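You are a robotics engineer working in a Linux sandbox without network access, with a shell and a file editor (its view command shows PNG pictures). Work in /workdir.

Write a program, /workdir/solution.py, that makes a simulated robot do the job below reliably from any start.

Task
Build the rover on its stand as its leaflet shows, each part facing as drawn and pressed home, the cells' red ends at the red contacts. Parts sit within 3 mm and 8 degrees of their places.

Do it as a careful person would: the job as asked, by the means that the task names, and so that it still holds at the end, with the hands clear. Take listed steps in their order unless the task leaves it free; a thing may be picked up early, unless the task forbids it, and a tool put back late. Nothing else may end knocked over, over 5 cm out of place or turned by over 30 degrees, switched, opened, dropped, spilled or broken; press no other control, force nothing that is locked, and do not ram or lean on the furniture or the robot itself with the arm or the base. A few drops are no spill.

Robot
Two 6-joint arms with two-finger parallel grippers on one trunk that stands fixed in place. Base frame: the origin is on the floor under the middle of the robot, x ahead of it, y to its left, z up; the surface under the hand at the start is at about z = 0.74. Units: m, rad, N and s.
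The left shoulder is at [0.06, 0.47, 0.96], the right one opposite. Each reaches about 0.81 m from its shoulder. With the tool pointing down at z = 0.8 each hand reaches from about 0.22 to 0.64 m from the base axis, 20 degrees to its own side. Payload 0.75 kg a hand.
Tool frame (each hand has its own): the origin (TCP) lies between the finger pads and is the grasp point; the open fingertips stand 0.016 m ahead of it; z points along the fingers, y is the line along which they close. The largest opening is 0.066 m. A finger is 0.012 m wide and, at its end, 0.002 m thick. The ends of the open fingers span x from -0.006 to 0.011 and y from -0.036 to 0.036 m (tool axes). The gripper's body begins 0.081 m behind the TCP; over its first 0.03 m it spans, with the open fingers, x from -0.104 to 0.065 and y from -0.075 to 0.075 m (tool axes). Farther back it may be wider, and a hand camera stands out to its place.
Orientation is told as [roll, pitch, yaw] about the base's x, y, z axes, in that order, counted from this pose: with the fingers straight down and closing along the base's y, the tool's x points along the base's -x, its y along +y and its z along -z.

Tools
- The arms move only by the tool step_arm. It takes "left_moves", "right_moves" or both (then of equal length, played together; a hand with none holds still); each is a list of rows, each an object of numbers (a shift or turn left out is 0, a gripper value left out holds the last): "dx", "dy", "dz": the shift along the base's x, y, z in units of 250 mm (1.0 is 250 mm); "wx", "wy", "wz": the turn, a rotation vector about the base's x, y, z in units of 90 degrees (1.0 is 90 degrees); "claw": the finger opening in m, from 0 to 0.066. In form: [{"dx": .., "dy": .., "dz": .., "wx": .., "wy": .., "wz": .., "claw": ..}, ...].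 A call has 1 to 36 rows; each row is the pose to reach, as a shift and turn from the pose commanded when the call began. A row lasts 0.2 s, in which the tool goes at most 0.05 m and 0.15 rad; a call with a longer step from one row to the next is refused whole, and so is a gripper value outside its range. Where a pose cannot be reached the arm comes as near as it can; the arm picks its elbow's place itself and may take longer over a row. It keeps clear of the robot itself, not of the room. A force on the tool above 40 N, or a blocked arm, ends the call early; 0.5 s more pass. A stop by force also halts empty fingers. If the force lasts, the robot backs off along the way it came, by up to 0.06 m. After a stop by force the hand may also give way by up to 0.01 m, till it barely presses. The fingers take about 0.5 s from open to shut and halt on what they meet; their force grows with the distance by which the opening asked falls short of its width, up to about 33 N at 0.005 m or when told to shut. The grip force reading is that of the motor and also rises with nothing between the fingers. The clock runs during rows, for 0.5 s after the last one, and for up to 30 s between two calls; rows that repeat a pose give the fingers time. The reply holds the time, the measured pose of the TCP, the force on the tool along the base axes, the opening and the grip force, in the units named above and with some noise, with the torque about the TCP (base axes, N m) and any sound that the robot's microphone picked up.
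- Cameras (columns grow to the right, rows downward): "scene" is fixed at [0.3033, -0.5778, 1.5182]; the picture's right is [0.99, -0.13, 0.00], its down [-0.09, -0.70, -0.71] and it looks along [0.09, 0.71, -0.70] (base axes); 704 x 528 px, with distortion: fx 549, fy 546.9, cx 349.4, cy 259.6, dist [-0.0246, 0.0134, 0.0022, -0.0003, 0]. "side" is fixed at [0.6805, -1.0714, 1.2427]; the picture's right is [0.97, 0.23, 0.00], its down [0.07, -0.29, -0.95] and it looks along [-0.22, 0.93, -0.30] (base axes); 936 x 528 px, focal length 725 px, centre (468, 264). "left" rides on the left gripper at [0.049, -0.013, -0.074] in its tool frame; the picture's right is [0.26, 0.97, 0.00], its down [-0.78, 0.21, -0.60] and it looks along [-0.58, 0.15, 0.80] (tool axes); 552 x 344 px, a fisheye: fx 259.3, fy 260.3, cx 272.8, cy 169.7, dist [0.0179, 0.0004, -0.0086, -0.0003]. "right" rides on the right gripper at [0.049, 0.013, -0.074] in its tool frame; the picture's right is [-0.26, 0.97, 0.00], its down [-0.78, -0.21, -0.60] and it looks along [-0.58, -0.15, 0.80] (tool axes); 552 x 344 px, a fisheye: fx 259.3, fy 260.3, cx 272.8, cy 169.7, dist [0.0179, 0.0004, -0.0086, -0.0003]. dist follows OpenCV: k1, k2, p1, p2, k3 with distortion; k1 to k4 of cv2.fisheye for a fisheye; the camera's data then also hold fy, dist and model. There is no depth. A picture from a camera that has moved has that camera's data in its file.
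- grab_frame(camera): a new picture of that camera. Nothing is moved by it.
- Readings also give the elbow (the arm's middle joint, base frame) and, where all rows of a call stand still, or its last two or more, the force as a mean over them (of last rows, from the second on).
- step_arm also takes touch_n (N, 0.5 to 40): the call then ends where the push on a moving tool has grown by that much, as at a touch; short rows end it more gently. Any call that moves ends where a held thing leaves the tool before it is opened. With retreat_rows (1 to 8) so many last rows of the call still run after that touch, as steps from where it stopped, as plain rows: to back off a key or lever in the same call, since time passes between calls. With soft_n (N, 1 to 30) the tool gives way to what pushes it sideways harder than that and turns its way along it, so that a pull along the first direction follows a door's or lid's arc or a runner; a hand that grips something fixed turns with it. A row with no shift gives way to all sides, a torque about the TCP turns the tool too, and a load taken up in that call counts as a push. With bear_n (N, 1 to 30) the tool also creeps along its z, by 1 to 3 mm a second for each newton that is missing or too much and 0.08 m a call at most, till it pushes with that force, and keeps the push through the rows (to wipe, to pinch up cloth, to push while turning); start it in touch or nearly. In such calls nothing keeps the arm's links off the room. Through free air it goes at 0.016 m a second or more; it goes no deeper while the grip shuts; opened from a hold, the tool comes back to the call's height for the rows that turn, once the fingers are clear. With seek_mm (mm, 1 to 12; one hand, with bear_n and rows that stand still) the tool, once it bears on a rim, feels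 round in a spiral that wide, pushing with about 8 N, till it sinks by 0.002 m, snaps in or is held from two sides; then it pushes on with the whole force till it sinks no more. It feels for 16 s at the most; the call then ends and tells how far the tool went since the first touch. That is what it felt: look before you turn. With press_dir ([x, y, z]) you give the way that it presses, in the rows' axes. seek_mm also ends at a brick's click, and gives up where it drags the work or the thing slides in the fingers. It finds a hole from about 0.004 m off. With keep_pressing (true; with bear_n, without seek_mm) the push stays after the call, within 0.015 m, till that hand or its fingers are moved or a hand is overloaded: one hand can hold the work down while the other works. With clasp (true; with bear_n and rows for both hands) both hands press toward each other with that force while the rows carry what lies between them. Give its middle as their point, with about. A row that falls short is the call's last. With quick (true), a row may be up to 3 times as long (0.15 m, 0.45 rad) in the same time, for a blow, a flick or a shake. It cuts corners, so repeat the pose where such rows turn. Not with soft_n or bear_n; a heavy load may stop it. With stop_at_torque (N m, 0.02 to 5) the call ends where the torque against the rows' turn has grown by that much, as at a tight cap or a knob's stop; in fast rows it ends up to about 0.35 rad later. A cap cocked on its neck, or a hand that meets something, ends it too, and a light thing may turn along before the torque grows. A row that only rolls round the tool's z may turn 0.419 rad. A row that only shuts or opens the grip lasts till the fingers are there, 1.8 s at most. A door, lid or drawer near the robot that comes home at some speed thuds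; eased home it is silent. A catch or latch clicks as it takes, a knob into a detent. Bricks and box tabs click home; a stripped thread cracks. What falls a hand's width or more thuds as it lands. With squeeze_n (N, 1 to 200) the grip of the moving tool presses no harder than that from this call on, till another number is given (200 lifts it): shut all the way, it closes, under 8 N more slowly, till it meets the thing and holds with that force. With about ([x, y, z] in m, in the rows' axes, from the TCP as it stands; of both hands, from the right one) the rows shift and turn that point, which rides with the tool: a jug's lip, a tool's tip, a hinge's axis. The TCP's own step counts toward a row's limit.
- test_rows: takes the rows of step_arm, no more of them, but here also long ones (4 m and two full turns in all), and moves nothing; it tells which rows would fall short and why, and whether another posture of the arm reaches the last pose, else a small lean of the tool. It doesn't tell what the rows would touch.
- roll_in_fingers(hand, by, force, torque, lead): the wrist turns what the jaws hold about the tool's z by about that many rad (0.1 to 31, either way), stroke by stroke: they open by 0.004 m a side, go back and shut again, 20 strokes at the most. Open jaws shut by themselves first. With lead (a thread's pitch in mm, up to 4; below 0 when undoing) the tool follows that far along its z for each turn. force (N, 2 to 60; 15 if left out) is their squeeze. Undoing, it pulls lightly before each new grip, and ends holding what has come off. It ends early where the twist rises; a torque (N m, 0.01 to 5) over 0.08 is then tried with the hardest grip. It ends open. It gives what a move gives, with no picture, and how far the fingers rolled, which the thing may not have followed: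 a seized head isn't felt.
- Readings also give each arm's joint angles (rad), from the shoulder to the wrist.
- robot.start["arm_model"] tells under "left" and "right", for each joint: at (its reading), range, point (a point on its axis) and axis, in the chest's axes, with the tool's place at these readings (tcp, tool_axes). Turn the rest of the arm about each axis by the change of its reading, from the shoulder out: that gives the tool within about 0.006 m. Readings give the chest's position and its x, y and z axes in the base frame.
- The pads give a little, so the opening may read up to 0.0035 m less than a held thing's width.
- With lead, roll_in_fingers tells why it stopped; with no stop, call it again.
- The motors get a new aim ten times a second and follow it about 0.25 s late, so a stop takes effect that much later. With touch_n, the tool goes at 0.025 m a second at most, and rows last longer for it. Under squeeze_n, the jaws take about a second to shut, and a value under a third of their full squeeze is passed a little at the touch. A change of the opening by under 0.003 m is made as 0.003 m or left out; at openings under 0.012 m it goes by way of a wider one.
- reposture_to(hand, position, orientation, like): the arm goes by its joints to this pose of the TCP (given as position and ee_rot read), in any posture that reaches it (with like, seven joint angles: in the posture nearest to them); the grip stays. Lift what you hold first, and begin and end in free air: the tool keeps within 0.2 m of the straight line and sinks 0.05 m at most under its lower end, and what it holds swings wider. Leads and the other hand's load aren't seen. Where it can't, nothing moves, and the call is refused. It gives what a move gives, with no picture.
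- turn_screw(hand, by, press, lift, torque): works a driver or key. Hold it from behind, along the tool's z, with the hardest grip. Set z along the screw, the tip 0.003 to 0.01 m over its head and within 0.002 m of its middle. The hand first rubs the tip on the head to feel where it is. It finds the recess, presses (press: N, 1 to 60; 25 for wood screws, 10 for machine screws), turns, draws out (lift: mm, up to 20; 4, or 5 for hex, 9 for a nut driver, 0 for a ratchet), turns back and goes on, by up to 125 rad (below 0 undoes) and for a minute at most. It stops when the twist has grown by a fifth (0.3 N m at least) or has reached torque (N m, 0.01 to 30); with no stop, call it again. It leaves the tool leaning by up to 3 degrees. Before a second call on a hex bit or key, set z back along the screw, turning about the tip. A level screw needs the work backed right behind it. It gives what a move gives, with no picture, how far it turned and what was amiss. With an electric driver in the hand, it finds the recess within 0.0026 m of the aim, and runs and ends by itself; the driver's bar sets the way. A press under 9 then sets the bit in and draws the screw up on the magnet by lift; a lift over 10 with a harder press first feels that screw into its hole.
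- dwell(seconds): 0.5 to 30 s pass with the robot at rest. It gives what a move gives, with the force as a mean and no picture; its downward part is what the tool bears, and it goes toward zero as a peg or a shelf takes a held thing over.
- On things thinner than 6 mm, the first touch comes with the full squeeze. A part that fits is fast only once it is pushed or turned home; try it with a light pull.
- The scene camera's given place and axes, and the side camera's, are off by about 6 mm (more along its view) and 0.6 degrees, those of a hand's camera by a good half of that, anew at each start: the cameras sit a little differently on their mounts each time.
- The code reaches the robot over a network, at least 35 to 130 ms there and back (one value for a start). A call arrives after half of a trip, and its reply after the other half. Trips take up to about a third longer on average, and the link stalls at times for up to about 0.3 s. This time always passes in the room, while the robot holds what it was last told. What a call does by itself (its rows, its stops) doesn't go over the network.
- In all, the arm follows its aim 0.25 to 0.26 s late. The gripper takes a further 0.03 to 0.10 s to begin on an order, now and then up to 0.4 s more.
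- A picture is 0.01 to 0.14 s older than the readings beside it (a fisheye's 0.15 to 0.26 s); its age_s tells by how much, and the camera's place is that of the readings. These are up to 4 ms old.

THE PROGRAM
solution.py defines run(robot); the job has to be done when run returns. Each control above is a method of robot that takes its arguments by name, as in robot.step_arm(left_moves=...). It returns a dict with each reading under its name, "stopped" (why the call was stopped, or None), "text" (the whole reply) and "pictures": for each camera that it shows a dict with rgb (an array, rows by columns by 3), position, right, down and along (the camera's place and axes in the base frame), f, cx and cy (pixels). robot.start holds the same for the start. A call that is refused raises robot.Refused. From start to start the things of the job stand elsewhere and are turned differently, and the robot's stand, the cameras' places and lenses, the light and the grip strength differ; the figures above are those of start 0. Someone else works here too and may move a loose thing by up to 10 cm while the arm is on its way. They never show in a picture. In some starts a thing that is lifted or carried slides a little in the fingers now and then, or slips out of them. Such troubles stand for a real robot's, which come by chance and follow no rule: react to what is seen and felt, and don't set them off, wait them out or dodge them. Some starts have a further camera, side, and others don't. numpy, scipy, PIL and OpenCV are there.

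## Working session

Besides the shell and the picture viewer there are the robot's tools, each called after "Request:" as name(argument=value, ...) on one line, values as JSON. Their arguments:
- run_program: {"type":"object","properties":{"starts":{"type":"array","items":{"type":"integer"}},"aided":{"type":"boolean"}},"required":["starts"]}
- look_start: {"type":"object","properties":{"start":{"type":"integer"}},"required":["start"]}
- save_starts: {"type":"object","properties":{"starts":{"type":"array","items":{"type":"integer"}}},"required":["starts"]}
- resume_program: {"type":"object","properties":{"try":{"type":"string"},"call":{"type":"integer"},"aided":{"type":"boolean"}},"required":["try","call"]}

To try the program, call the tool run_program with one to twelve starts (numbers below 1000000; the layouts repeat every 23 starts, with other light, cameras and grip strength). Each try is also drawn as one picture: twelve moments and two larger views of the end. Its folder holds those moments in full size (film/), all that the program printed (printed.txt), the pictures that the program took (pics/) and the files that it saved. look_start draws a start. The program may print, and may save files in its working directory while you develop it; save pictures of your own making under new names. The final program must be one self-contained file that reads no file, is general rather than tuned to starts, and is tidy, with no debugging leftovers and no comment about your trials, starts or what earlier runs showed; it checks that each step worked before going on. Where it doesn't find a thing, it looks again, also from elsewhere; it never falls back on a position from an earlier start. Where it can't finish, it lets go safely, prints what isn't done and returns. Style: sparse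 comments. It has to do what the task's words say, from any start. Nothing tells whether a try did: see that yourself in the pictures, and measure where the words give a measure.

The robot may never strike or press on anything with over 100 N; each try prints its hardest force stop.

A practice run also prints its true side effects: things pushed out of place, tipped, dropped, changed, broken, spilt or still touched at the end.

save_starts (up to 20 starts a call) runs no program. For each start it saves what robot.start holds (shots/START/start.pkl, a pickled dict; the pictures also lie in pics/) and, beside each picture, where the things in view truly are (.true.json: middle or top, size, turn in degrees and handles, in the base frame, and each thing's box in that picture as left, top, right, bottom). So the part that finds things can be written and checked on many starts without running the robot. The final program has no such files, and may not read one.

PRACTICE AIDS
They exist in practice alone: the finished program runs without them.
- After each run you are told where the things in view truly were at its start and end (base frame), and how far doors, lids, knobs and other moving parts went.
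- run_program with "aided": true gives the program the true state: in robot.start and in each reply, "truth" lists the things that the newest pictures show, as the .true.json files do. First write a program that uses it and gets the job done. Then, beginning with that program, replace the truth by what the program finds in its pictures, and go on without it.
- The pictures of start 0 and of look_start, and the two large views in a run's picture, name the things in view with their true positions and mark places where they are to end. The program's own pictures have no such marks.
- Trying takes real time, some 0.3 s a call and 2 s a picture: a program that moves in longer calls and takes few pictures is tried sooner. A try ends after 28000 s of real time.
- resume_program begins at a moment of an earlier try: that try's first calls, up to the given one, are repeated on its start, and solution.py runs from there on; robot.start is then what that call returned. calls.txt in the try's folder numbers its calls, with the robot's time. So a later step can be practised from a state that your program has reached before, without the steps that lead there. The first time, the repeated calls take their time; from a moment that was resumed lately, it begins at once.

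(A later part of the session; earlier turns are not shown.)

Request:
run_program(starts=[1,2,3,9,12,13,17,22], aided=true)

```text
start 1: the program ran to its end; ended at 2113 s after 1326 calls; force stops 0; side effects: none; picture: runs/018_start1/film.png
truly, at the start (base frame, m): rover wheel middle [0.555, 0.289, 0.771], turned 0.0 degrees; rover wheel middle [0.555, 0.243, 0.771], turned 0.0 degrees; rover wheel middle [0.555, 0.197, 0.771], turned 0.0 degrees; rover wheel middle [0.555, 0.151, 0.771], turned 0.0 degrees; rover cell middle [0.347, 0.14, 0.753], turned -90.0 degrees; rover cell middle [0.387, 0.14, 0.753], turned -90.0 degrees; rover computer middle [0.447, 0.237, 0.755], turned 137.0 degrees; rover heat sink middle [0.366, 0.308, 0.748], turned 55.0 degrees; motor board middle [0.477, -0.089, 0.752], turned -152.0 degrees; rover fuse middle [0.449, 0.083, 0.743], turned -91.0 degrees; rover lamp middle [0.617, -0.002, 0.752], turned 134.0 degrees; rover lamp middle [0.584, -0.427, 0.752], turned -130.0 degrees; laser scanner middle [0.372, -0.117, 0.758], turned 22.0 degrees; camera mast middle [0.642, 0.092, 0.749], turned -12.0 degrees; range sensor middle [0.676, -0.232, 0.747], turned 15.0 degrees; rover bumper middle [0.445, -0.424, 0.75], turned -34.0 degrees
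truly, at the end (base frame, m): rover wheel middle [0.418, 0.037, 0.78], turned 0.0 degrees; rover wheel middle [0.522, 0.037, 0.78], turned 0.0 degrees; rover wheel middle [0.419, -0.077, 0.78], turned -180.0 degrees; rover wheel middle [0.523, -0.077, 0.78], turned 0.0 degrees; rover cell middle [0.453, -0.02, 0.805], turned -91.0 degrees; rover cell middle [0.487, -0.02, 0.805], turned -90.0 degrees; rover computer middle [0.47, -0.02, 0.829], turned -90.0 degrees; rover heat sink middle [0.476, -0.02, 0.832], turned -90.0 degrees; motor board middle [0.443, -0.02, 0.833], turned -90.0 degrees; rover fuse middle [0.528, -0.049, 0.806], turned -90.0 degrees; rover lamp middle [0.405, -0.051, 0.808], turned 147.0 degrees; rover lamp middle [0.404, 0.011, 0.808], turned 4.0 degrees; laser scanner middle [0.55, -0.02, 0.823], turned 48.0 degrees; camera mast middle [0.403, -0.02, 0.847], turned -90.0 degrees; range sensor middle [0.375, -0.02, 0.814], turned -89.0 degrees; rover bumper middle [0.358, -0.02, 0.806], turned 90.0 degrees
t 2113 cpu 177 pics 285 calls 1326 seated 16 [] rss 581

start 2: the program ran to its end; ended at 2703 s after 1511 calls; force stops 0; side effects: rv wheel2 is still touched; picture: runs/018_start2/film.png
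truly, at the start (base frame, m): rover wheel middle [0.555, 0.339, 0.771], turned 0.0 degrees; rover wheel middle [0.555, 0.293, 0.771], turned 0.0 degrees; rover wheel middle [0.555, 0.247, 0.771], turned 0.0 degrees; rover wheel middle [0.555, 0.201, 0.771], turned 0.0 degrees; rover cell middle [0.347, 0.19, 0.753], turned -90.0 degrees; rover cell middle [0.387, 0.19, 0.753], turned -90.0 degrees; rover computer middle [0.456, 0.139, 0.748], turned -177.0 degrees; rover heat sink middle [0.472, -0.058, 0.748], turned -48.0 degrees; motor board middle [0.629, 0.06, 0.752], turned 99.0 degrees; rover fuse middle [0.315, 0.102, 0.743], turned 165.0 degrees; rover lamp middle [0.402, -0.066, 0.752], turned -23.0 degrees; rover lamp middle [0.525, -0.359, 0.752], turned 115.0 degrees; laser scanner middle [0.293, -0.184, 0.758], turned 16.0 degrees; camera mast middle [0.419, -0.253, 0.751], turned -92.0 degrees; range sensor middle [0.598, -0.146, 0.757], turned 160.0 degrees; rover bumper middle [0.391, -0.341, 0.75], turned -31.0 degrees
truly, at the end (base frame, m): rover wheel middle [0.555, 0.339, 0.771], turned 0.0 degrees; rover wheel middle [0.555, 0.293, 0.771], turned 0.0 degrees; rover wheel middle [0.52, -0.063, 0.776], turned 0.0 degrees; rover wheel middle [0.522, -0.026, 0.78], turned -180.0 degrees; rover cell middle [0.452, 0.031, 0.805], turned -90.0 degrees; rover cell middle [0.486, 0.031, 0.805], turned -91.0 degrees; rover computer middle [0.469, 0.031, 0.829], turned -90.0 degrees; rover heat sink middle [0.475, 0.031, 0.832], turned 0.0 degrees; motor board middle [0.442, 0.031, 0.833], turned -90.0 degrees; rover fuse middle [0.526, 0.002, 0.806], turned -91.0 degrees; rover lamp middle [0.404, 0.0, 0.808], turned 90.0 degrees; rover lamp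 middle [0.403, 0.062, 0.808], turned 18.0 degrees; laser scanner middle [0.549, 0.031, 0.823], turned 57.0 degrees; camera mast middle [0.402, 0.031, 0.847], turned -90.0 degrees; range sensor middle [0.374, 0.031, 0.814], turned -90.0 degrees; rover bumper middle [0.357, 0.031, 0.806], turned 91.0 degrees
.push), 0.1)
    ~~~~~~~~~^^^^^^^^^^^^^^^^^^^^^^^^^^^^^^^^^^^^^^^^^^^^^^^^^^^^^^^
  File "solution.py", line 1172, in glide
    return self.follow([self.joints(nudged(now, step * k / count)) for k in range(1, count + 1)], pace, claw)
           ~~~~~~~~~~~^^^^^^^^^^^^^^^^^^^^^^^^^^^^^^^^^^^^^^^^^^^^^^^^^^^^^^^^^^^^^^^^^^^^^^^^^^^^^^^^^^^^^^^
  File "solution.py", line 1158, in follow
    if not self.send(aims[1:] + aims[-1:], claw):
           ~~~~~~~~~^^^^^^^^^^^^^^^^^^^^^^^^^^^^
  File "solution.py", line 1126, in send
    reply = self.link.step(**{f"{self.name}_moves": rows}, **options)
  File "solution.py", line 1012, in step
    self.reply = self.listen(self.robot.step_arm(**arguments))
                             ~~~~~~~~~~~~~~~~~~~^^^^^^^^^^^^^
  File "solution.py", line 2710, in step_arm
    if r["t"] > 2700: raise TimeUp()
                      ^^^^^^^^^^^^^^
<run_path>.TimeUp

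t 2700 cpu 223 pics 346 calls 1511 seated 13 [] rss 649

start 3: the program ran to its end; ended at 1862 s after 1192 calls; force stops 2, the hardest at 46 N; side effects: none; picture: runs/018_start3/film.png
truly, at the start (base frame, m): rover wheel middle [0.555, 0.289, 0.771], turned 0.0 degrees; rover wheel middle [0.555, 0.243, 0.771], turned 0.0 degrees; rover wheel middle [0.555, 0.197, 0.771], turned 0.0 degrees; rover wheel middle [0.555, 0.151, 0.771], turned 0.0 degrees; rover cell middle [0.347, 0.14, 0.753], turned -90.0 degrees; rover cell middle [0.387, 0.14, 0.753], turned -90.0 degrees; rover computer middle [0.464, 0.239, 0.753], turned -153.0 degrees; rover heat sink middle [0.637, 0.126, 0.748], turned -76.0 degrees; motor board middle [0.327, -0.115, 0.752], turned -34.0 degrees; rover fuse middle [0.523, -0.241, 0.743], turned -102.0 degrees; rover lamp middle [0.297, -0.386, 0.752], turned 41.0 degrees; rover lamp middle [0.508, -0.368, 0.752], turned -54.0 degrees; laser scanner middle [0.455, 0.104, 0.758], turned 47.0 degrees; camera mast middle [0.653, -0.021, 0.749], turned -64.0 degrees; range sensor middle [0.629, -0.098, 0.747], turned 137.0 degrees; rover bumper middle [0.543, -0.159, 0.754], turned -65.0 degrees
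truly, at the end (base frame, m): rover wheel middle [0.418, 0.037, 0.78], turned 0.0 degrees; rover wheel middle [0.522, 0.037, 0.78], turned 0.0 degrees; rover wheel middle [0.419, -0.077, 0.78], turned -180.0 degrees; rover wheel middle [0.523, -0.077, 0.78], turned -180.0 degrees; rover cell middle [0.453, -0.02, 0.805], turned -90.0 degrees; rover cell middle [0.487, -0.02, 0.805], turned -89.0 degrees; rover computer middle [0.47, -0.02, 0.829], turned -90.0 degrees; rover heat sink middle [0.476, -0.02, 0.832], turned -179.0 degrees; motor board middle [0.443, -0.02, 0.833], turned -90.0 degrees; rover fuse middle [0.528, -0.049, 0.806], turned -92.0 degrees; rover lamp middle [0.404, 0.011, 0.808], turned -145.0 degrees; rover lamp middle [0.405, -0.051, 0.808], turned 50.0 degrees; laser scanner middle [0.55, -0.02, 0.823], turned 121.0 degrees; camera mast middle [0.403, -0.02, 0.847], turned -89.0 degrees; range sensor middle [0.375, -0.021, 0.814], turned -90.0 degrees; rover bumper middle [0.358, -0.021, 0.806], turned -90.0 degrees
t 1862 cpu 169 pics 261 calls 1192 seated 16 [] rss 478

start 9: the program ran to its end; ended at 2704 s after 1633 calls; force stops 1, the hardest at 40 N; side effects: rv wheel0 is still touched; picture: runs/018_start9/film.png
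truly, at the start (base frame, m): rover wheel middle [0.555, 0.289, 0.771], turned 0.0 degrees; rover wheel middle [0.555, 0.243, 0.771], turned 0.0 degrees; rover wheel middle [0.555, 0.197, 0.771], turned 0.0 degrees; rover wheel middle [0.555, 0.151, 0.771], turned 0.0 degrees; rover cell middle [0.347, 0.14, 0.753], turned -90.0 degrees; rover cell middle [0.387, 0.14, 0.753], turned -90.0 degrees; rover computer middle [0.346, 0.324, 0.748], turned -125.0 degrees; rover heat sink middle [0.467, 0.355, 0.748], turned -32.0 degrees; motor board middle [0.525, -0.239, 0.752], turned 82.0 degrees; rover fuse middle [0.732, -0.249, 0.743], turned -20.0 degrees; rover lamp middle [0.309, -0.214, 0.752], turned 152.0 degrees; rover lamp middle [0.516, -0.184, 0.752], turned -176.0 degrees; laser scanner middle [0.386, -0.138, 0.758], turned -23.0 degrees; camera mast middle [0.532, -0.101, 0.749], turned -87.0 degrees; range sensor middle [0.616, 0.021, 0.747], turned 158.0 degrees; rover bumper middle [0.603, -0.221, 0.752], turned 11.0 degrees
truly, at the end (base frame, m): rover wheel middle [0.389, 0.227, 0.803], turned -59.0 degrees; rover wheel middle [0.522, 0.037, 0.78], turned 0.0 degrees; rover wheel middle [0.419, -0.077, 0.78], turned -180.0 degrees; rover wheel middle [0.523, -0.077, 0.78], turned 0.0 degrees; rover cell middle [0.453, -0.02, 0.805], turned -89.0 degrees; rover cell middle [0.487, -0.02, 0.806], turned -91.0 degrees; rover computer middle [0.444, 0.119, 0.752], turned 10.0 degrees; rover heat sink middle [0.445, 0.113, 0.749], turned 100.0 degrees; motor board middle [0.439, 0.146, 0.75], turned 10.0 degrees; rover fuse middle [0.528, -0.05, 0.806], turned -90.0 degrees; rover lamp middle [0.404, 0.011, 0.808], turned -115.0 degrees; laser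 scanner middle [0.55, -0.02, 0.823], turned 21.0 degrees; range sensor middle [0.375, -0.02, 0.814], turned -90.0 degrees; rover bumper middle [0.358, -0.02, 0.806], turned -90.0 degrees; boot stick middle [0.35, -0.544, 0.762], turned -90.0 degrees; rover chassis middle [0.463, -0.02, 0.798], turned -90.0 degrees

    ~~~~~~~~~~^^^^^^^^^^^^^^^^^^^^^^^^^^
  File "solution.py", line 2283, in carry
    self.travel(arm, arm.joints(T @ inv(arm.load.grip)), pace=0.7)
    ~~~~~~~~~~~^^^^^^^^^^^^^^^^^^^^^^^^^^^^^^^^^^^^^^^^^^^^^^^^^^^
  File "solution.py", line 1361, in travel
    if not arm.follow(route, pace, claw):
           ~~~~~~~~~~^^^^^^^^^^^^^^^^^^^
  File "solution.py", line 1158, in follow
    if not self.send(aims[1:] + aims[-1:], claw):
           ~~~~~~~~~^^^^^^^^^^^^^^^^^^^^^^^^^^^^
  File "solution.py", line 1126, in send
    reply = self.link.step(**{f"{self.name}_moves": rows}, **options)
  File "solution.py", line 1012, in step
    self.reply = self.listen(self.robot.step_arm(**arguments))
                             ~~~~~~~~~~~~~~~~~~~^^^^^^^^^^^^^
  File "solution.py", line 2710, in step_arm
    if r["t"] > 2700: raise TimeUp()
                      ^^^^^^^^^^^^^^
<run_path>.TimeUp

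t 2699 cpu 237 pics 357 calls 1633 seated 15 [] rss 577

start 12: the program ran to its end; ended at 2638 s after 1600 calls; force stops 0; side effects: none; picture: runs/018_start12/film.png
truly, at the start (base frame, m): rover wheel middle [0.555, 0.439, 0.771], turned 0.0 degrees; rover wheel middle [0.555, 0.393, 0.771], turned 0.0 degrees; rover wheel middle [0.555, 0.347, 0.771], turned 0.0 degrees; rover wheel middle [0.555, 0.301, 0.771], turned 0.0 degrees; rover cell middle [0.347, 0.29, 0.753], turned -90.0 degrees; rover cell middle [0.387, 0.29, 0.753], turned -90.0 degrees; rover computer middle [0.412, 0.49, 0.748], turned 168.0 degrees; rover heat sink middle [0.294, 0.213, 0.748], turned 133.0 degrees; motor board middle [0.422, 0.03, 0.752], turned 77.0 degrees; rover fuse middle [0.451, 0.014, 0.744], turned -147.0 degrees; rover lamp middle [0.406, -0.115, 0.752], turned -122.0 degrees; rover lamp middle [0.685, -0.132, 0.752], turned -85.0 degrees; laser scanner middle [0.312, -0.143, 0.758], turned -178.0 degrees; camera mast middle [0.336, -0.048, 0.749], turned -50.0 degrees; range sensor middle [0.598, -0.023, 0.75], turned 29.0 degrees; rover bumper middle [0.321, 0.058, 0.75], turned -16.0 degrees
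truly, at the end (base frame, m): rover wheel middle [0.418, 0.187, 0.78], turned 0.0 degrees; rover wheel middle [0.522, 0.187, 0.78], turned -180.0 degrees; rover wheel middle [0.419, 0.073, 0.78], turned -180.0 degrees; rover wheel middle [0.523, 0.073, 0.78], turned 0.0 degrees; rover cell middle [0.453, 0.13, 0.806], turned -91.0 degrees; rover cell middle [0.487, 0.13, 0.805], turned -90.0 degrees; rover computer middle [0.47, 0.13, 0.829], turned -90.0 degrees; rover heat sink middle [0.476, 0.13, 0.832], turned 90.0 degrees; motor board middle [0.443, 0.13, 0.833], turned -90.0 degrees; rover fuse middle [0.527, 0.101, 0.806], turned -90.0 degrees; rover lamp middle [0.404, 0.099, 0.808], turned 169.0 degrees; rover lamp middle [0.404, 0.161, 0.808], turned -65.0 degrees; laser scanner middle [0.55, 0.13, 0.823], turned -140.0 degrees; camera mast middle [0.403, 0.13, 0.847], turned -91.0 degrees; range sensor middle [0.475, 0.396, 0.747], turned -9.0 degrees; rover bumper middle [0.358, 0.129, 0.806], turned 91.0 degrees
t 2638 cpu 229 pics 395 calls 1600 seated 15 ['range sensor'] rss 458

start 13: the program ran to its end; ended at 1923 s after 1178 calls; force stops 0; side effects: none; picture: runs/018_start13/film.png
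truly, at the start (base frame, m): rover wheel middle [0.555, 0.339, 0.771], turned 0.0 degrees; rover wheel middle [0.555, 0.293, 0.771], turned 0.0 degrees; rover wheel middle [0.555, 0.247, 0.771], turned 0.0 degrees; rover wheel middle [0.555, 0.201, 0.771], turned 0.0 degrees; rover cell middle [0.347, 0.19, 0.753], turned -90.0 degrees; rover cell middle [0.387, 0.19, 0.753], turned -90.0 degrees; rover computer middle [0.552, 0.418, 0.748], turned -154.0 degrees; rover heat sink middle [0.458, 0.236, 0.748], turned 124.0 degrees; motor board middle [0.438, -0.308, 0.749], turned 177.0 degrees; rover fuse middle [0.31, 0.03, 0.743], turned 148.0 degrees; rover lamp middle [0.663, -0.207, 0.752], turned -27.0 degrees; rover lamp middle [0.487, -0.328, 0.752], turned -123.0 degrees; laser scanner middle [0.331, -0.309, 0.758], turned 1.0 degrees; camera mast middle [0.633, 0.057, 0.749], turned -101.0 degrees; range sensor middle [0.589, -0.218, 0.75], turned 16.0 degrees; rover bumper middle [0.519, -0.092, 0.746], turned -76.0 degrees
truly, at the end (base frame, m): rover wheel middle [0.417, 0.087, 0.78], turned 0.0 degrees; rover wheel middle [0.521, 0.087, 0.78], turned 0.0 degrees; rover wheel middle [0.418, -0.027, 0.78], turned -180.0 degrees; rover wheel middle [0.522, -0.027, 0.78], turned 0.0 degrees; rover cell middle [0.453, 0.03, 0.805], turned -89.0 degrees; rover cell middle [0.487, 0.03, 0.805], turned -90.0 degrees; rover computer middle [0.47, 0.03, 0.829], turned -90.0 degrees; rover heat sink middle [0.476, 0.03, 0.832], turned 90.0 degrees; motor board middle [0.443, 0.03, 0.833], turned -90.0 degrees; rover fuse middle [0.527, 0.002, 0.806], turned -92.0 degrees; rover lamp middle [0.404, -0.001, 0.808], turned -64.0 degrees; rover lamp middle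 [0.403, 0.061, 0.808], turned -163.0 degrees; laser scanner middle [0.55, 0.03, 0.823], turned -132.0 degrees; camera mast middle [0.304, 0.009, 0.751], turned 166.0 degrees; range sensor middle [0.375, 0.029, 0.814], turned -90.0 degrees; rover bumper middle [0.358, 0.029, 0.806], turned -90.0 degrees
t 1923 cpu 165 pics 252 calls 1178 seated 15 ['mast'] rss 608

start 17: the program ran to its end; ended at 1737 s after 1125 calls; force stops 0; side effects: none; picture: runs/018_start17/film.png
truly, at the start (base frame, m): rover wheel middle [0.555, 0.339, 0.771], turned 0.0 degrees; rover wheel middle [0.555, 0.293, 0.771], turned 0.0 degrees; rover wheel middle [0.555, 0.247, 0.771], turned 0.0 degrees; rover wheel middle [0.555, 0.201, 0.771], turned 0.0 degrees; rover cell middle [0.347, 0.19, 0.753], turned -90.0 degrees; rover cell middle [0.387, 0.19, 0.753], turned -90.0 degrees; rover computer middle [0.458, 0.395, 0.748], turned 39.0 degrees; rover heat sink middle [0.388, 0.105, 0.748], turned 128.0 degrees; motor board middle [0.741, -0.23, 0.752], turned 127.0 degrees; rover fuse middle [0.594, 0.123, 0.743], turned 38.0 degrees; rover lamp middle [0.519, -0.236, 0.752], turned 123.0 degrees; rover lamp middle [0.394, -0.076, 0.752], turned 45.0 degrees; laser scanner middle [0.544, -0.139, 0.762], turned -22.0 degrees; camera mast middle [0.37, -0.185, 0.756], turned 109.0 degrees; range sensor middle [0.661, -0.27, 0.747], turned -50.0 degrees; rover bumper middle [0.291, -0.026, 0.75], turned 118.0 degrees
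truly, at the end (base frame, m): rover wheel middle [0.418, 0.088, 0.78], turned 0.0 degrees; rover wheel middle [0.522, 0.087, 0.78], turned 0.0 degrees; rover wheel middle [0.418, -0.027, 0.78], turned 180.0 degrees; rover wheel middle [0.522, -0.027, 0.78], turned 0.0 degrees; rover cell middle [0.452, 0.03, 0.805], turned -89.0 degrees; rover cell middle [0.486, 0.03, 0.805], turned -90.0 degrees; rover computer middle [0.47, 0.03, 0.829], turned -90.0 degrees; rover heat sink middle [0.476, 0.03, 0.832], turned 90.0 degrees; motor board middle [0.443, 0.03, 0.833], turned -90.0 degrees; rover fuse middle [0.526, 0.001, 0.806], turned 90.0 degrees; rover lamp middle [0.404, 0.061, 0.808], turned -119.0 degrees; rover lamp middle [0.404, -0.001, 0.808], turned -19.0 degrees; laser scanner middle [0.55, 0.03, 0.823], turned 42.0 degrees; camera mast middle [0.402, 0.031, 0.847], turned -92.0 degrees; range sensor middle [0.375, 0.03, 0.814], turned -90.0 degrees; rover bumper middle [0.358, 0.03, 0.806], turned 91.0 degrees
t 1737 cpu 160 pics 244 calls 1125 seated 16 [] rss 448

start 22: the program ran to its end; ended at 2702 s after 1553 calls; force stops 0; side effects: rv wheel0 is still touched; picture: runs/018_start22/film.png
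truly, at the start (base frame, m): rover wheel middle [0.555, 0.289, 0.771], turned 0.0 degrees; rover wheel middle [0.555, 0.243, 0.771], turned 0.0 degrees; rover wheel middle [0.555, 0.197, 0.771], turned 0.0 degrees; rover wheel middle [0.555, 0.151, 0.771], turned 0.0 degrees; rover cell middle [0.347, 0.14, 0.753], turned -90.0 degrees; rover cell middle [0.387, 0.14, 0.753], turned -90.0 degrees; rover computer middle [0.308, 0.324, 0.748], turned -161.0 degrees; rover heat sink middle [0.635, -0.042, 0.748], turned -162.0 degrees; motor board middle [0.611, -0.294, 0.752], turned -99.0 degrees; rover fuse middle [0.551, -0.451, 0.743], turned 146.0 degrees; rover lamp middle [0.643, -0.35, 0.752], turned 10.0 degrees; rover lamp middle [0.53, -0.403, 0.752], turned -72.0 degrees; laser scanner middle [0.382, -0.114, 0.758], turned -52.0 degrees; camera mast middle [0.347, -0.285, 0.749], turned -73.0 degrees; range sensor middle [0.366, -0.37, 0.747], turned -157.0 degrees; rover bumper middle [0.304, -0.055, 0.75], turned 95.0 degrees
truly, at the end (base frame, m): 
@ arm.mount)[:3, 3]] + eyes[-1:], avoid=self.swept(arm, seat))
                    ^^^^^^^^^^^^^^^^^^^^^^^^^^^^^^^^^^^^^^^^^^^^^^^^^^^^^^^^^^^^^^^^^^^^^^^^^^^^^^^^
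  File "solution.py", line 1406, in go_to_view
    if route and arm.follow(route, claw=None if arm.load else 66):
                 ~~~~~~~~~~^^^^^^^^^^^^^^^^^^^^^^^^^^^^^^^^^^^^^^
  File "solution.py", line 1158, in follow
    if not self.send(aims[1:] + aims[-1:], claw):
           ~~~~~~~~~^^^^^^^^^^^^^^^^^^^^^^^^^^^^
  File "solution.py", line 1126, in send
    reply = self.link.step(**{f"{self.name}_moves": rows}, **options)
  File "solution.py", line 1012, in step
    self.reply = self.listen(self.robot.step_arm(**arguments))
                             ~~~~~~~~~~~~~~~~~~~^^^^^^^^^^^^^
  File "solution.py", line 2710, in step_arm
    if r["t"] > 2700: raise TimeUp()
                      ^^^^^^^^^^^^^^
<run_path>.TimeUp

t 2700 cpu 245 pics 344 calls 1553 seated 14 ['wheel'] rss 599
```

```bash
cd /workdir; cat tmp/s.sh; for s in 1 2 3 9 12 13 17 22; do echo "== $s"; grep -E "!!|GAVE|rake|stroke|thud|stopped| ! " runs/018_start$s/dbg.txt | cut -c1-140 | awk '{k=$4 $5 $6 $7 $8; if(k!=p) print; p=k}' | head -24; done
```

```text
#!/bin/bash
# condensed log: s.sh RUN [regex]
sed -E 's/np\.float64\(([0-9.]{1,4})[0-9e-]*\)/\1/g; s/ +/ /g' runs/$1/dbg.txt | grep -E "${2:-pick|!!|peck|unsnap|after|GAVE|~|pressed home|unheard|no hold|next .*(hand_over|set_down)}" | cut -c1-${3:-120}
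== 1
 115 c49 p21 rake mast [179.2 110.4   8.9] [(None, 25.0), ('bumper', 14.3)]
 145 c66 p25 next bumper right [('stroke', inf), ('hand_over', 15.1)]
 181 c86 p28 next bumper left [('stroke', 7.9), ('hand_over', 21.3)]
 193 c95 p29 stroke bumper left [  0. 130.   0.] height -0.8
 464 c265 p72 rake lamp [154.1  17.2  12. ] [(None, 25.0), ('bumper', 7.8), ('mast', 12.8)]
 497 c282 p76 next bumper left [('stroke', 7.0), ('hand_over', 12.0)]
 517 c296 p77 stroke bumper left [-50.   86.6   0. ] height 1.6
 990 c595 p142 !! the motor board isn't where it was seen
1361 c838 p190 !! the range sensor isn't between the fingers
1423 c879 p196   ~ stopped in row 2 (left hand): the held thing left the tool; the commanded pose is now the measured one stopped in row 2 (
1432 c883 p197 !! the range sensor has slipped out
1844 c1145 p248   ~ stopped in row 5 (right hand): the arm was blocked; the commanded pose is now the measured one heard: snap | stopped in 
1846 c1145 p248 ! the arm was stopped
== 2
 393 c223 p61   ~ stopped in row 16 (left hand): the held thing left the tool; the commanded pose is now the measured one heard: thud | stop
 398 c223 p61 !! the arm was stopped on its way
 398 c224 p62 !! the fuse has slipped out
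 755 c445 p111 !! the computer isn't where it was seen
 932 c556 p137 !! the motor board isn't between the fingers
 937 c560 p139 rake motor board [153.   23.8   9.6] [(None, 25.0), ('bumper', 14.6), ('mast', 12.4)]
 973 c579 p143 next mast right [('stroke', inf), ('hand_over', 13.2), ('set_down', 17.5)]
1011 c599 p146 next mast left [('stroke', 5.3), ('hand_over', 17.6)]
1028 c609 p147 stroke mast left [-70.7  70.7   0. ] height -0.6
1094 c641 p154   ~ stopped in row 15 (left hand): the held thing left the tool; the commanded pose is now the measured one heard: thud | sto
1099 c641 p154 !! the arm was stopped on its way
1099 c642 p155 !! the motor board has slipped out
1740 c1053 p232   ~ stopped in row 3 (right hand): the arm was blocked; the commanded pose is now the measured one stopped in row 3 (right h
1742 c1053 p232 ! the arm was stopped
1781 c1078 p240   ~ stopped in row 3 (right hand): the arm was blocked (hand on something outside); the commanded pose is now the measured o
1784 c1079 p240 !! the arm was stopped
1982 c1181 p262 !! the wheel doesn't go in
== 3
 102 c45 p19 rake mast [188.3   0.3   9.4] [(None, 25.0), ('bumper', 21.8)]
 134 c64 p23 next bumper right [('stroke', inf), ('hand_over', 22.2)]
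 161 c81 p26 next bumper left [('stroke', 13.7), ('hand_over', 28.8), ('set_down', 22.9)]
 185 c93 p27 stroke bumper left [-25.9  96.6   0. ] height 0.0
 218 c105 p30 rake mast [174.3  69.8   4.5] [(None, 25.0), ('bumper', 0.0)]
 218 c105 p30 next bumper left [('stroke', 10.1), ('set_down', 19.2)]
 248 c122 p31 stroke bumper left [-96.6  25.9   0. ] height -0.7
 282 c136 p34 !! the mast isn't where it was seen
 905 c567 p133 !! the motor board isn't where it was seen
1549 c984 p211   ~ stopped in row 4 (right hand): the arm was blocked; the commanded pose is now the measured one heard: snap | stopped in r
1550 c984 p211 ! the arm was stopped
1582 c1007 p218 !! no free way for the arm
1647 c1042 p225   ~ stopped in row 4 (right hand): the force on the tool passed its limit at 40 N (the readings are from after the stop); th
1649 c1042 p225 !! the arm was stopped on its way
1659 c1051 p229   ~ stopped in row 2 (right hand): the force on the tool passed its limit at 46 N (the readings are from after the stop); th
1661 c1051 p229 ! the arm was stopped
1692 c1070 p233   ~ stopped in row 3 (right hand): the arm was blocked; the commanded pose is now the measured one heard: snap | stopped in 
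1693 c1070 p233 ! the arm was stopped
1747 c1111 p243   ~ stopped in row 4 (left hand): the arm was blocked; the commanded pose is now the measured one stopped in row 4 (left han
1748 c1111 p243 ! the arm was stopped
1777 c1133 p247   ~ stopped in row 4 (left hand): the arm was blocked; the commanded pose is now the measured one heard: snap | stopped in r
1778 c1133 p247 ! the arm was stopped
== 9
 222 c136 p35   ~ stopped in row 2 (left hand): the force on the tool passed its limit at 40 N (the readings are from after the stop); the c
 223 c136 p35 ! the arm was stopped
 390 c251 p54 rake fuse [ 268.3 -226.8    2.4] [(None, 25.0), ('bumper', 4.8), ('mast', 7.5)]
 422 c270 p58 next bumper right [('stroke', 5.0)]
 438 c279 p59 stroke bumper right [-86.6 -50.    0. ] height 2.5
 479 c299 p64 !! the fuse can't be reached
 710 c440 p95 !! the fuse doesn't go in
1184 c763 p171 !! the bumper isn't where it was seen
1316 c850 p193 rake range sensor [152.3  39.7   7.4] [(None, 25.0), ('mast', 18.0)]
1355 c871 p197 next mast right [('stroke', inf), ('hand_over', 20.2), ('set_down', 18.5)]
1394 c897 p202 next mast left [('stroke', 11.3), ('hand_over', 25.4), ('set_down', 16.6)]
1417 c911 p203 stroke mast left [-96.6  25.9   0. ] height -1.0
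1501 c954 p210   ~ stopped in row 5 (left hand): the arm was blocked; the commanded pose is now the measured one stopped in row 5 (left hand
1504 c954 p210 !! the arm was stopped on its way
1542 c980 p215 !! the fingers can't get round the range sensor
1871 c1188 p254   ~ stopped in row 3 (right hand): the arm was blocked; the commanded pose is now the measured one stopped in row 3 (right h
1872 c1188 p254 ! the arm was stopped
1915 c1219 p262   ~ stopped in row 3 (right hand): the arm was blocked (hand on something outside); the commanded pose is now the measured o
1918 c1220 p262 !! the arm was stopped
2148 c1366 p288   ~ stopped in row 4 (left hand): the arm was blocked; the commanded pose is now the measured one stopped in row 4 (left han
2150 c1366 p288 ! the arm was stopped
2194 c1398 p296   ~ stopped in row 4 (left hand): the arm was blocked (hand on something outside); the commanded pose is now the measured on
2198 c1399 p296 !! the arm was stopped
2344 c1470 p313 !! the wheel doesn't go in
== 12
 213 c130 p39 !! the fuse can't be reached
 503 c308 p78 !! the lamp doesn't go in
1467 c929 p212 !! the range sensor isn't between the fingers
1509 c951 p217 rake range sensor [ 171.6 -123.6    6.9] [(None, 25.0), ('mast', 16.9)]
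1539 c971 p221 next mast right [('stroke', 15.6), ('hand_over', 24.6), ('set_down', 21.3)]
1560 c985 p222 stroke mast right [-18.1 -67.6   0. ] height -1.8
1584 c995 p224 rake range sensor [ 157.3 -189.2    7.1] [(None, 25.0), ('mast', 0.0)]
1584 c995 p224 next mast right [('stroke', 8.5), ('set_down', 13.5)]
1611 c1009 p225 stroke mast right [ 25.9 -96.6   0. ] height -1.3
1754 c1087 p241 ! the right hand finds no way to press
1796 c1109 p251 !! the range sensor doesn't go in
1810 c1117 p255 ! the right hand finds no way to press
1852 c1138 p265 !! the range sensor doesn't go in
1866 c1147 p269 ! the right hand finds no way to press
1908 c1167 p279 !! the range sensor doesn't go in
1985 c1206 p288 ! the right hand finds no way to press
2026 c1226 p298 !! the range sensor doesn't go in
2041 c1235 p302 ! the right hand finds no way to press
2085 c1257 p312 !! the range sensor doesn't go in
2099 c1266 p316 ! the right hand finds no way to press
2146 c1290 p326 !! the range sensor doesn't go in
2161 c1299 p330 ! the right hand finds no way to press
2206 c1322 p340 !! the range sensor doesn't go in
2206 c1322 p340 GAVE UP range sensor the range sensor doesn't go in
== 13
  96 c44 p19 rake mast [169.5  26.7   9.5] [(None, 25.0), ('bumper', 17.2)]
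 132 c63 p23 next bumper right [('stroke', inf), ('hand_over', 17.3)]
 161 c81 p26 next bumper left [('stroke', 9.9), ('hand_over', 14.6), ('set_down', 21.1)]
 175 c92 p27 stroke bumper left [-18.1  67.6   0. ] height 0.1
 206 c103 p29 rake mast [161.5  58.2  13.6] [(None, 25.0), ('bumper', 0.0)]
 206 c103 p29 next bumper left [('stroke', 6.4), ('set_down', 18.9)]
 233 c114 p30 stroke bumper left [-112.6   65.     0. ] height -0.7
 273 c128 p33 !! the mast isn't where it was seen
 448 c243 p60 !! the fuse isn't between the fingers
1088 c680 p156 !! the fingers can't get round the range sensor
1233 c772 p173 !! the mast isn't where it was seen
1309 c806 p183 !! the right hand can't make out the mast
1331 c821 p186 !! the mast isn't between the fingers
1540 c928 p204 !! the right hand can't make out the mast
1559 c938 p207 GAVE UP mast the right hand can't make out the mast
1676 c1005 p218   ~ stopped in row 4 (right hand): the arm was blocked; the commanded pose is now the measured one heard: snap | stopped in 
1677 c1005 p218 ! the arm was stopped
== 17
 216 c129 p39 !! the fuse can't be reached
 358 c220 p56   ~ stopped in row 20 (left hand): the held thing left the tool; the commanded pose is now the measured one heard: thud | stop
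 364 c220 p56 !! the arm was stopped on its way
 364 c221 p57 !! the fuse has slipped out
 409 c244 p63 !! the fingers can't get round the fuse
 782 c468 p112 !! the computer isn't where it was seen
1479 c943 p210   ~ stopped in row 3 (right hand): the arm was blocked; the commanded pose is now the measured one heard: snap | stopped in r
1481 c943 p210 ! the arm was stopped
1660 c1073 p230   ~ stopped in row 3 (left hand): the arm was blocked; the commanded pose is now the measured one heard: snap | stopped in r
1661 c1073 p230 ! the arm was stopped
== 22
 556 c358 p91 rake heat sink [170.8 -21.3   8. ] [(None, 25.0), ('bumper', 10.4), ('mast', 11.2)]
 589 c376 p95 next bumper right [('stroke', 9.9)]
 620 c399 p96 stroke bumper right [  -0. -130.    0.] height -3.0
1302 c854 p187   ~ stopped in row 3 (right hand): the arm was blocked; the commanded pose is now the measured one stopped in row 3 (right ha
1303 c854 p187 ! the arm was stopped
1339 c879 p195   ~ stopped in row 4 (right hand): the arm was blocked; the commanded pose is now the measured one heard: snap | stopped in r
1342 c880 p195 !! the arm was stopped
1526 c976 p217 !! the wheel doesn't go in
2479 c1413 p320 GAVE UP wheel the wheel doesn't go in
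2694 c1551 p343   ~ stopped in row 4 (left hand): the arm was blocked; the commanded pose is now the measured one stopped in row 4 (left han
2695 c1551 p343 ! the arm was stopped
```

```bash
cd /workdir && awk '$1>1240 && $1<1560' runs/018_start22/dbg.txt | sed -E 's/ +/ /g' | cut -c1-150 | grep -vE "eyes|examine|lies" | head -90
```

```text
1242 c819 p181 grip wheel 0.97 gap 19.4 [-0.4 -0. -0.7 -0.8 -1.4 0.5] 
1242 c819 p181 next wheel left [('finish', inf), ('hand_over', 7.8)]
1255 c823 p182 grip wheel 0.82 gap 19.4 [ 0.3 0.1 -0.1 0.1 -0.8 -0.2] 
1268 c833 p183 closed wheel [-1. 0.1] gap 53.2 of 55.4 32.8
1278 c838 p184 grip wheel 1.95 gap 53.2 [-0.4 0. 0.1 -0. 0. -0.1] 
1278 c838 p184 next wheel right [('finish', 0.5)]
1286 c841 p185 grip wheel 1.76 gap 53.2 [-0. -0. 0.1 -0.5 0.2 1.1] 
1292 c845 p187 watch wheel 1.61 gap 53.2 [ 0.3 -0.2 -0.5 -0.4 0.1 1.1] 
1292 c845 p187 peck wheel 0
1297 c850 p187 feel [ 1. -10.3 -0.3] push 4.4 [-5.4 -4.9 1.9]
1299 c851 p187 feel [-0.8 -6.5 0.4] push 1.0 [ 2.1 -1.5 0.7]
1300 c852 p187 press [-0.3 3.6 1.5] push 5.1 [ 6.2 -5.6 1. ] 0
1302 c853 p187 press [0.1 4.8 2. ] push 14.2 [ 3.1 -14.7 -0.3] 0
1302 c854 p187 ~ stopped in row 3 (right hand): the arm was blocked; the commanded pose is now the measured one stopped in row 3 (right hand): the arm
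1303 c854 p187 ! the arm was stopped
1307 c856 p188 slid -0.2
1307 c857 p189 watch wheel 1.22 gap 53.2 [ 0. 0.2 -0. 0.6 0.7 0.2] 
1307 c857 p189 unsnapped wheel [-0.8 -2.2 1.1 -0.7 -0.4 -0.5]
1311 c862 p192 after wheel False 2 1.35 [-0.2 -1.3 -0.5] 1.6 w [7.1 4.9] rss 599
1328 c869 p195 touch right [ 58.4 -67.5 47.7] [-0. 1. -0.3] cost 0.3
1338 c877 p195 press [-0.2 0.1 0.2] push 10.9 [ -0.6 -12.3 1. ] 0
1339 c878 p195 press [0.2 1. 0.8] push 14.3 [ 1. -15.7 0.7] 0
1339 c879 p195 ~ stopped in row 4 (right hand): the arm was blocked; the commanded pose is now the measured one heard: snap | stopped in row 4 (right 
1342 c880 p195 !! the arm was stopped
1352 c885 p197 slid -0.4
1352 c885 p197 pick wheel left cost 8.1 (0, 0) 55.4 [-0.7 0.7 -0. ] [0. 0. 0.] sunk -0.2 
1366 c896 p198 closed wheel [ 0.6 -0.2] gap 53.6 of 55.4 33.0
1368 c898 p199 grip wheel 1.39 gap 53.6 [-0. 0. -0.3 0.6 -0.6 0.3] 
1368 c898 p199 next wheel left [('finish', inf), ('hand_over', 9.0), ('set_down', 7.5)]
1378 c901 p200 grip wheel 1.23 gap 53.6 [ 0. -0. -0.2 0.6 0.1 0.5] 
1398 c912 p202 pick wheel right cost 2.4 (0, 0) 55.4 [-0.7 -0.7 0.2] [-0. 0. 0.] sunk 0.7 
1415 c923 p203 closed wheel [-1. 0.8] gap 54.7 of 55.4 32.6
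1417 c925 p204 grip wheel 1.15 gap 54.7 [-0.2 -0. -0.2 -0.3 -0.3 0.3] 
1417 c925 p204 next wheel right [('finish', 1.3)]
1432 c929 p205 grip wheel 1.33 gap 54.7 [ 0. 0. -0.1 0.2 -0.1 0.3] 
1438 c933 p207 watch wheel 0.76 gap 54.7 [ 0.5 0.2 -0.9 -0.2 0.3 -0.4] 
1438 c933 p207 peck wheel 0
1441 c935 p207 feel [ 2.6 -19.9 1. ] push 5.9 [-7.2 -7.9 5. ]
1442 c936 p207 feel [ 2.5 -20.1 1. ] push 5.3 [ 1.7 -7.3 1.6]
1446 c937 p207 feel [ 2.1 -20.1 1.1] push 4.6 [-0.9 -6.6 1.2]
1450 c938 p207 feel [ 2.1 -20.2 0.9] push 7.6 [-0.5 -9.6 1.6]
1454 c939 p207 feel [ 2. -20.2 0.9] push 6.9 [ 2. -8.9 1.1]
1457 c940 p207 feel [ 1.9 -20.1 0.7] push 5.5 [ 2.1 -7.5 2.9]
1462 c944 p209 watch wheel 0.85 gap 54.7 [-0.3 -0. 0.1 0. 1.1 -0.6] 
1462 c944 p209 unsnapped wheel [ 2.1 -20.1 0.5 0.9 -0.2 0.7]
1468 c949 p211 watch wheel 0.78 gap 54.7 [ 0.3 0. -0.2 -0.2 -0.5 0.2] 
1468 c949 p211 peck wheel 1
1471 c951 p211 feel [ 3.7 -20.5 0.7] push 4.3 [-3.5 -6.4 4.2]
1473 c952 p211 feel [ 3.8 -20.3 0.6] push 5.1 [ 0.5 -7.2 1.8]
1476 c953 p211 feel [ 3.3 -20.3 0.4] push 6.6 [ 3.1 -8.7 3.9]
1480 c954 p211 feel [ 2.8 -20.2 0.6] push 5.9 [-1.3 -8. 0.9]
1484 c955 p211 feel [ 1.7 -20.2 0.9] push 6.8 [ 1.4 -8.9 -1.9]
1488 c956 p211 feel [ 1.7 -20.3 0.7] push 6.5 [-0.6 -8.6 2.6]
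1492 c960 p213 watch wheel 0.82 gap 54.7 [-0.2 0. -0. 0.2 1. -0.1] 
1492 c960 p213 unsnapped wheel [ 0.6 -20.2 -0.2 0.9 0.2 0.8]
1499 c965 p215 watch wheel 0.77 gap 54.7 [-0.1 -0. 0.4 -0.4 -0.5 -0.1] 
1499 c965 p215 peck wheel 2
1501 c966 p215 feel [ 1.9 -20.4 0.7] push 4.0 [-5.1 -5.1 2.9]
1502 c967 p215 feel [ 1.7 -20.6 0.6] push 6.1 [-1.2 -7.2 0.2]
1506 c968 p215 feel [ 1.3 -20.3 0.4] push 6.6 [ 1.7 -7.7 1.3]
1510 c969 p215 feel [ 1. -20.1 0.5] push 7.1 [ 0.6 -8.2 -1.1]
1514 c970 p215 feel [ 1. -20.1 0.4] push 6.5 [-0.6 -7.6 1.9]
1518 c971 p215 feel [ 1. -20.1 0.4] push 7.5 [ 0. -8.6 -1.2]
1523 c975 p217 watch wheel 0.84 gap 54.7 [ 0. -0. 0. -0.6 0.8 -0. ] 
1523 c975 p217 unsnapped wheel [ 1.3 -19.9 0.5 0.2 -0.7 0.1]
1526 c976 p217 !! the wheel doesn't go in
1526 c977 p218 grip wheel 1.30 gap 54.7 [-0. -0. 0. -0.1 -0.3 -0.4] 
1526 c977 p218 next wheel right [('finish', 2.4)]
1537 c981 p219 grip wheel 1.22 gap 54.7 [ 0.1 -0.1 0. -0.3 0.1 -0.4] 
1545 c986 p221 watch wheel 0.85 gap 54.7 [-0.3 -0.1 0.6 0.2 -0.2 -0.2] 
1545 c986 p221 peck wheel 0
1547 c987 p221 feel [ 2.7 -20.1 0.1] push 6.6 [-5.7 -8.1 4.4]
1549 c988 p221 feel [ 3.9 -19.8 0.3] push 7.4 [-4.7 -8.9 1.6]
1552 c989 p221 feel [ 3.1 -19.8 -0.1] push 10.9 [ -1.3 -12.4 4.8]
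1556 c990 p221 feel [ 2.9 -19.8 -0.1] push 7.1 [ 0.2 -8.6 0.4]
```

View /workdir/runs/018_start9/film.png

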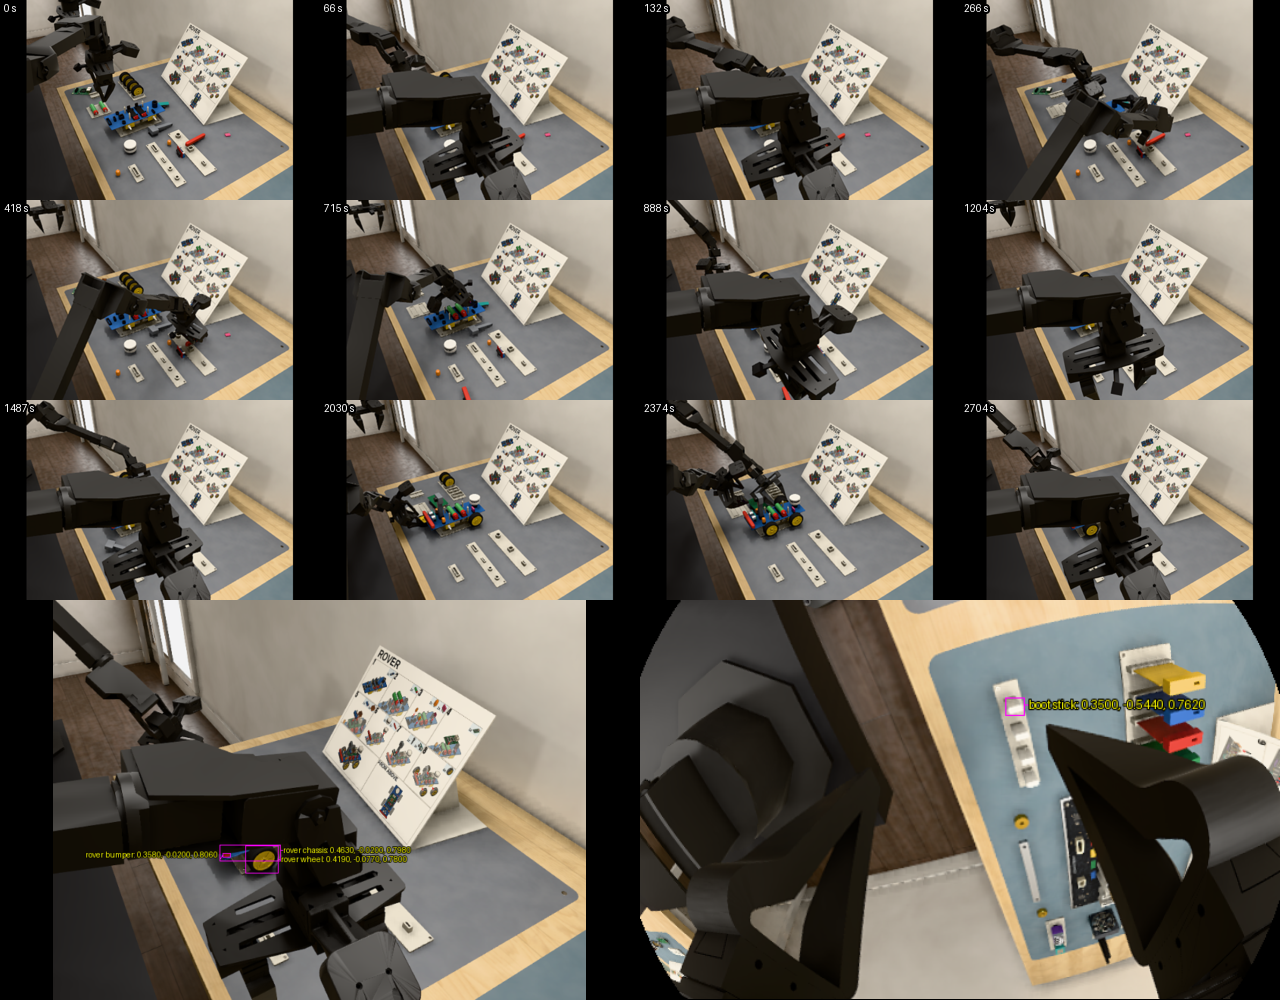

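```bash
cd /workdir && cat tmp/tr.py; python tmp/tr.py 018_start9 "computer" | tail -12; awk '$1>1440 && $1<1600' runs/018_start9/dbg.txt | sed -E 's/ +/ /g' | cut -c1-150 | grep -vE "eyes|lies" | head -40
```

```text
# truth timeline: tr.py RUN name
import sys; sys.path.insert(0,'/workdir')
from V import *
L=Log(sys.argv[1]); last={}
for i,e in enumerate(L.pics):
    for t in e['truth'] or []:
        n=NAMES.get(t['name'],t['name'])
        if len(sys.argv)>2 and not re.search(sys.argv[2],n): continue
        c=np.array(t.get('centre',t.get('top')))*1000-L.c
        key=(n,tuple(np.round(c/1.5)))
        if key not in last:
            last[key]=1; print('p%d'%i,n,c,np.array(t.get('size',[]))*1000,t.get('turn',t.get('yaw')),{k:v for k,v in t.items() if k not in('name','centre','size','box','turn')})
p128 computer [-115.  345.   37.] [56. 88. 17.] -124.0 {'yaw': -124.0, 'tilt': 0, 'foot_top_z': [0.769, 0.786]}
p129 computer [  8.   1. 119.] [56. 88. 17.] -90.0 {'yaw': -90.0, 'tilt': 0, 'foot_top_z': [0.85, 0.867]}
p130 computer [  6.   2. 104.] [56. 88. 17.] -90.0 {'yaw': -90.0, 'tilt': 0, 'foot_top_z': [0.835, 0.852]}
p132 computer [ 8.  1. 89.] [56. 88. 17.] -90.0 {'yaw': -90.0, 'tilt': 0, 'foot_top_z': [0.821, 0.838]}
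p166 computer [  6.   0. 114.] [56. 88. 17.] -90.0 {'yaw': -90.0, 'tilt': 12, 'foot_top_z': [0.837, 0.872]}
p167 computer [  6.   0. 115.] [56. 88. 17.] -90.0 {'yaw': -90.0, 'tilt': 12, 'foot_top_z': [0.837, 0.873]}
p169 computer [-11. 172.  12.] [56. 88. 17.] 11.0 {'yaw': 11.0, 'tilt': 175, 'foot_top_z': [0.74, 0.764]}
p213 computer [-12. 170.  12.] [56. 88. 17.] 14.0 {'yaw': 14.0, 'tilt': 175, 'foot_top_z': [0.74, 0.764]}
p216 computer [-12. 168.  12.] [56. 88. 17.] 10.0 {'yaw': 10.0, 'tilt': 175, 'foot_top_z': [0.74, 0.764]}
p219 computer [ -7. 163.  12.] [56. 88. 17.] 8.0 {'yaw': 8.0, 'tilt': 175, 'foot_top_z': [0.74, 0.764]}
p296 computer [ -4. 164.  16.] [56. 88. 17.] 8.0 {'yaw': 8.0, 'tilt': 168, 'foot_top_z': [0.74, 0.771]}
p297 computer [-18. 140.  12.] [56. 88. 17.] 10.0 {'yaw': 10.0, 'tilt': 175, 'foot_top_z': [0.74, 0.764]}
1459 c925 p206 grip mast 0.80 gap 32.9 [ 0. -0.2 -0.2 1.7 1. 1. ] 
1477 c937 p208 examine range sensor [1.4 1.4 1.3] [np.float64(1.2325041862081334)] (np.float64(0.6031273186237952), np.float64(0.06277021055504124))
1477 c937 p208 pick range sensor left cost 16.0 (15, 0) 45.0 [-0.9 0. -0.5] [ 0. 0. 21.5] sunk 0.4 
1499 c951 p209 closed range sensor [1.2 0.8] gap 47.3 of 45.0 33.0
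1501 c953 p210 grip range sensor 0.92 gap 47.3 [-0.2 -4.1 0.5 5.7 0.1 10.1] 
1501 c953 p210 next range sensor left [('finish', inf), ('hand_over', 15.5), ('set_down', 13.2)]
1501 c954 p210 ~ stopped in row 5 (left hand): the arm was blocked; the commanded pose is now the measured one stopped in row 5 (left hand): the arm w
1504 c954 p210 !! the arm was stopped on its way
1504 c955 p211 grip range sensor 1.00 gap 47.0 [ 1.8 -0.7 2.3 2.2 8. 0.9] 
1504 c955 p211 next range sensor left [('finish', inf), ('hand_over', 15.7), ('set_down', 13.2)]
1508 c957 p212 grip range sensor 1.34 gap 47.0 [ 0.3 -0.2 -0.2 0.7 0.5 0.2] 
1523 c967 p214 examine range sensor [0.7 0.7 0.1] [np.float64(0.07231352925490567)] (np.float64(13.099721448647479), np.float64(1.4011145058680385))
1523 c967 p214 pick range sensor left cost 7.5 (0, 0) 14.8 [0. 0. 1.] [ -6.2 -13. 21.8] sunk -0.2 
1542 c980 p215 !! the fingers can't get round the range sensor
1548 c984 p217 examine range sensor [1.1 0.7 0.6] [np.float64(0.20348726822066615)] (np.float64(0.704392028637846), np.float64(0.046779567797363204))
1548 c984 p217 pick range sensor left cost 7.4 (0, 0) 14.8 [0. 0.3 1. ] [-6.2 13. 21.8] sunk -0.0 
1566 c995 p218 closed range sensor [-2.3 -0.5] gap 13.9 of 14.8 32.5
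1568 c997 p219 grip range sensor 0.69 gap 13.9 [-0.4 0. -0.2 -0.2 -0.9 1.1] 
1568 c997 p219 next range sensor left [('finish', inf), ('hand_over', 7.8)]
1576 c1000 p220 grip range sensor 0.85 gap 13.9 [ 0. -0.3 0.2 -1.8 -0.2 -0.2] 
1590 c1010 p221 closed range sensor [0.5 0.6] gap 43.8 of 45.0 33.0
1599 c1015 p222 grip range sensor 0.86 gap 43.8 [-0.1 -0.1 -0. 0.2 1.1 0.3] 
1599 c1015 p222 next range sensor right [('finish', 0.2)]
```

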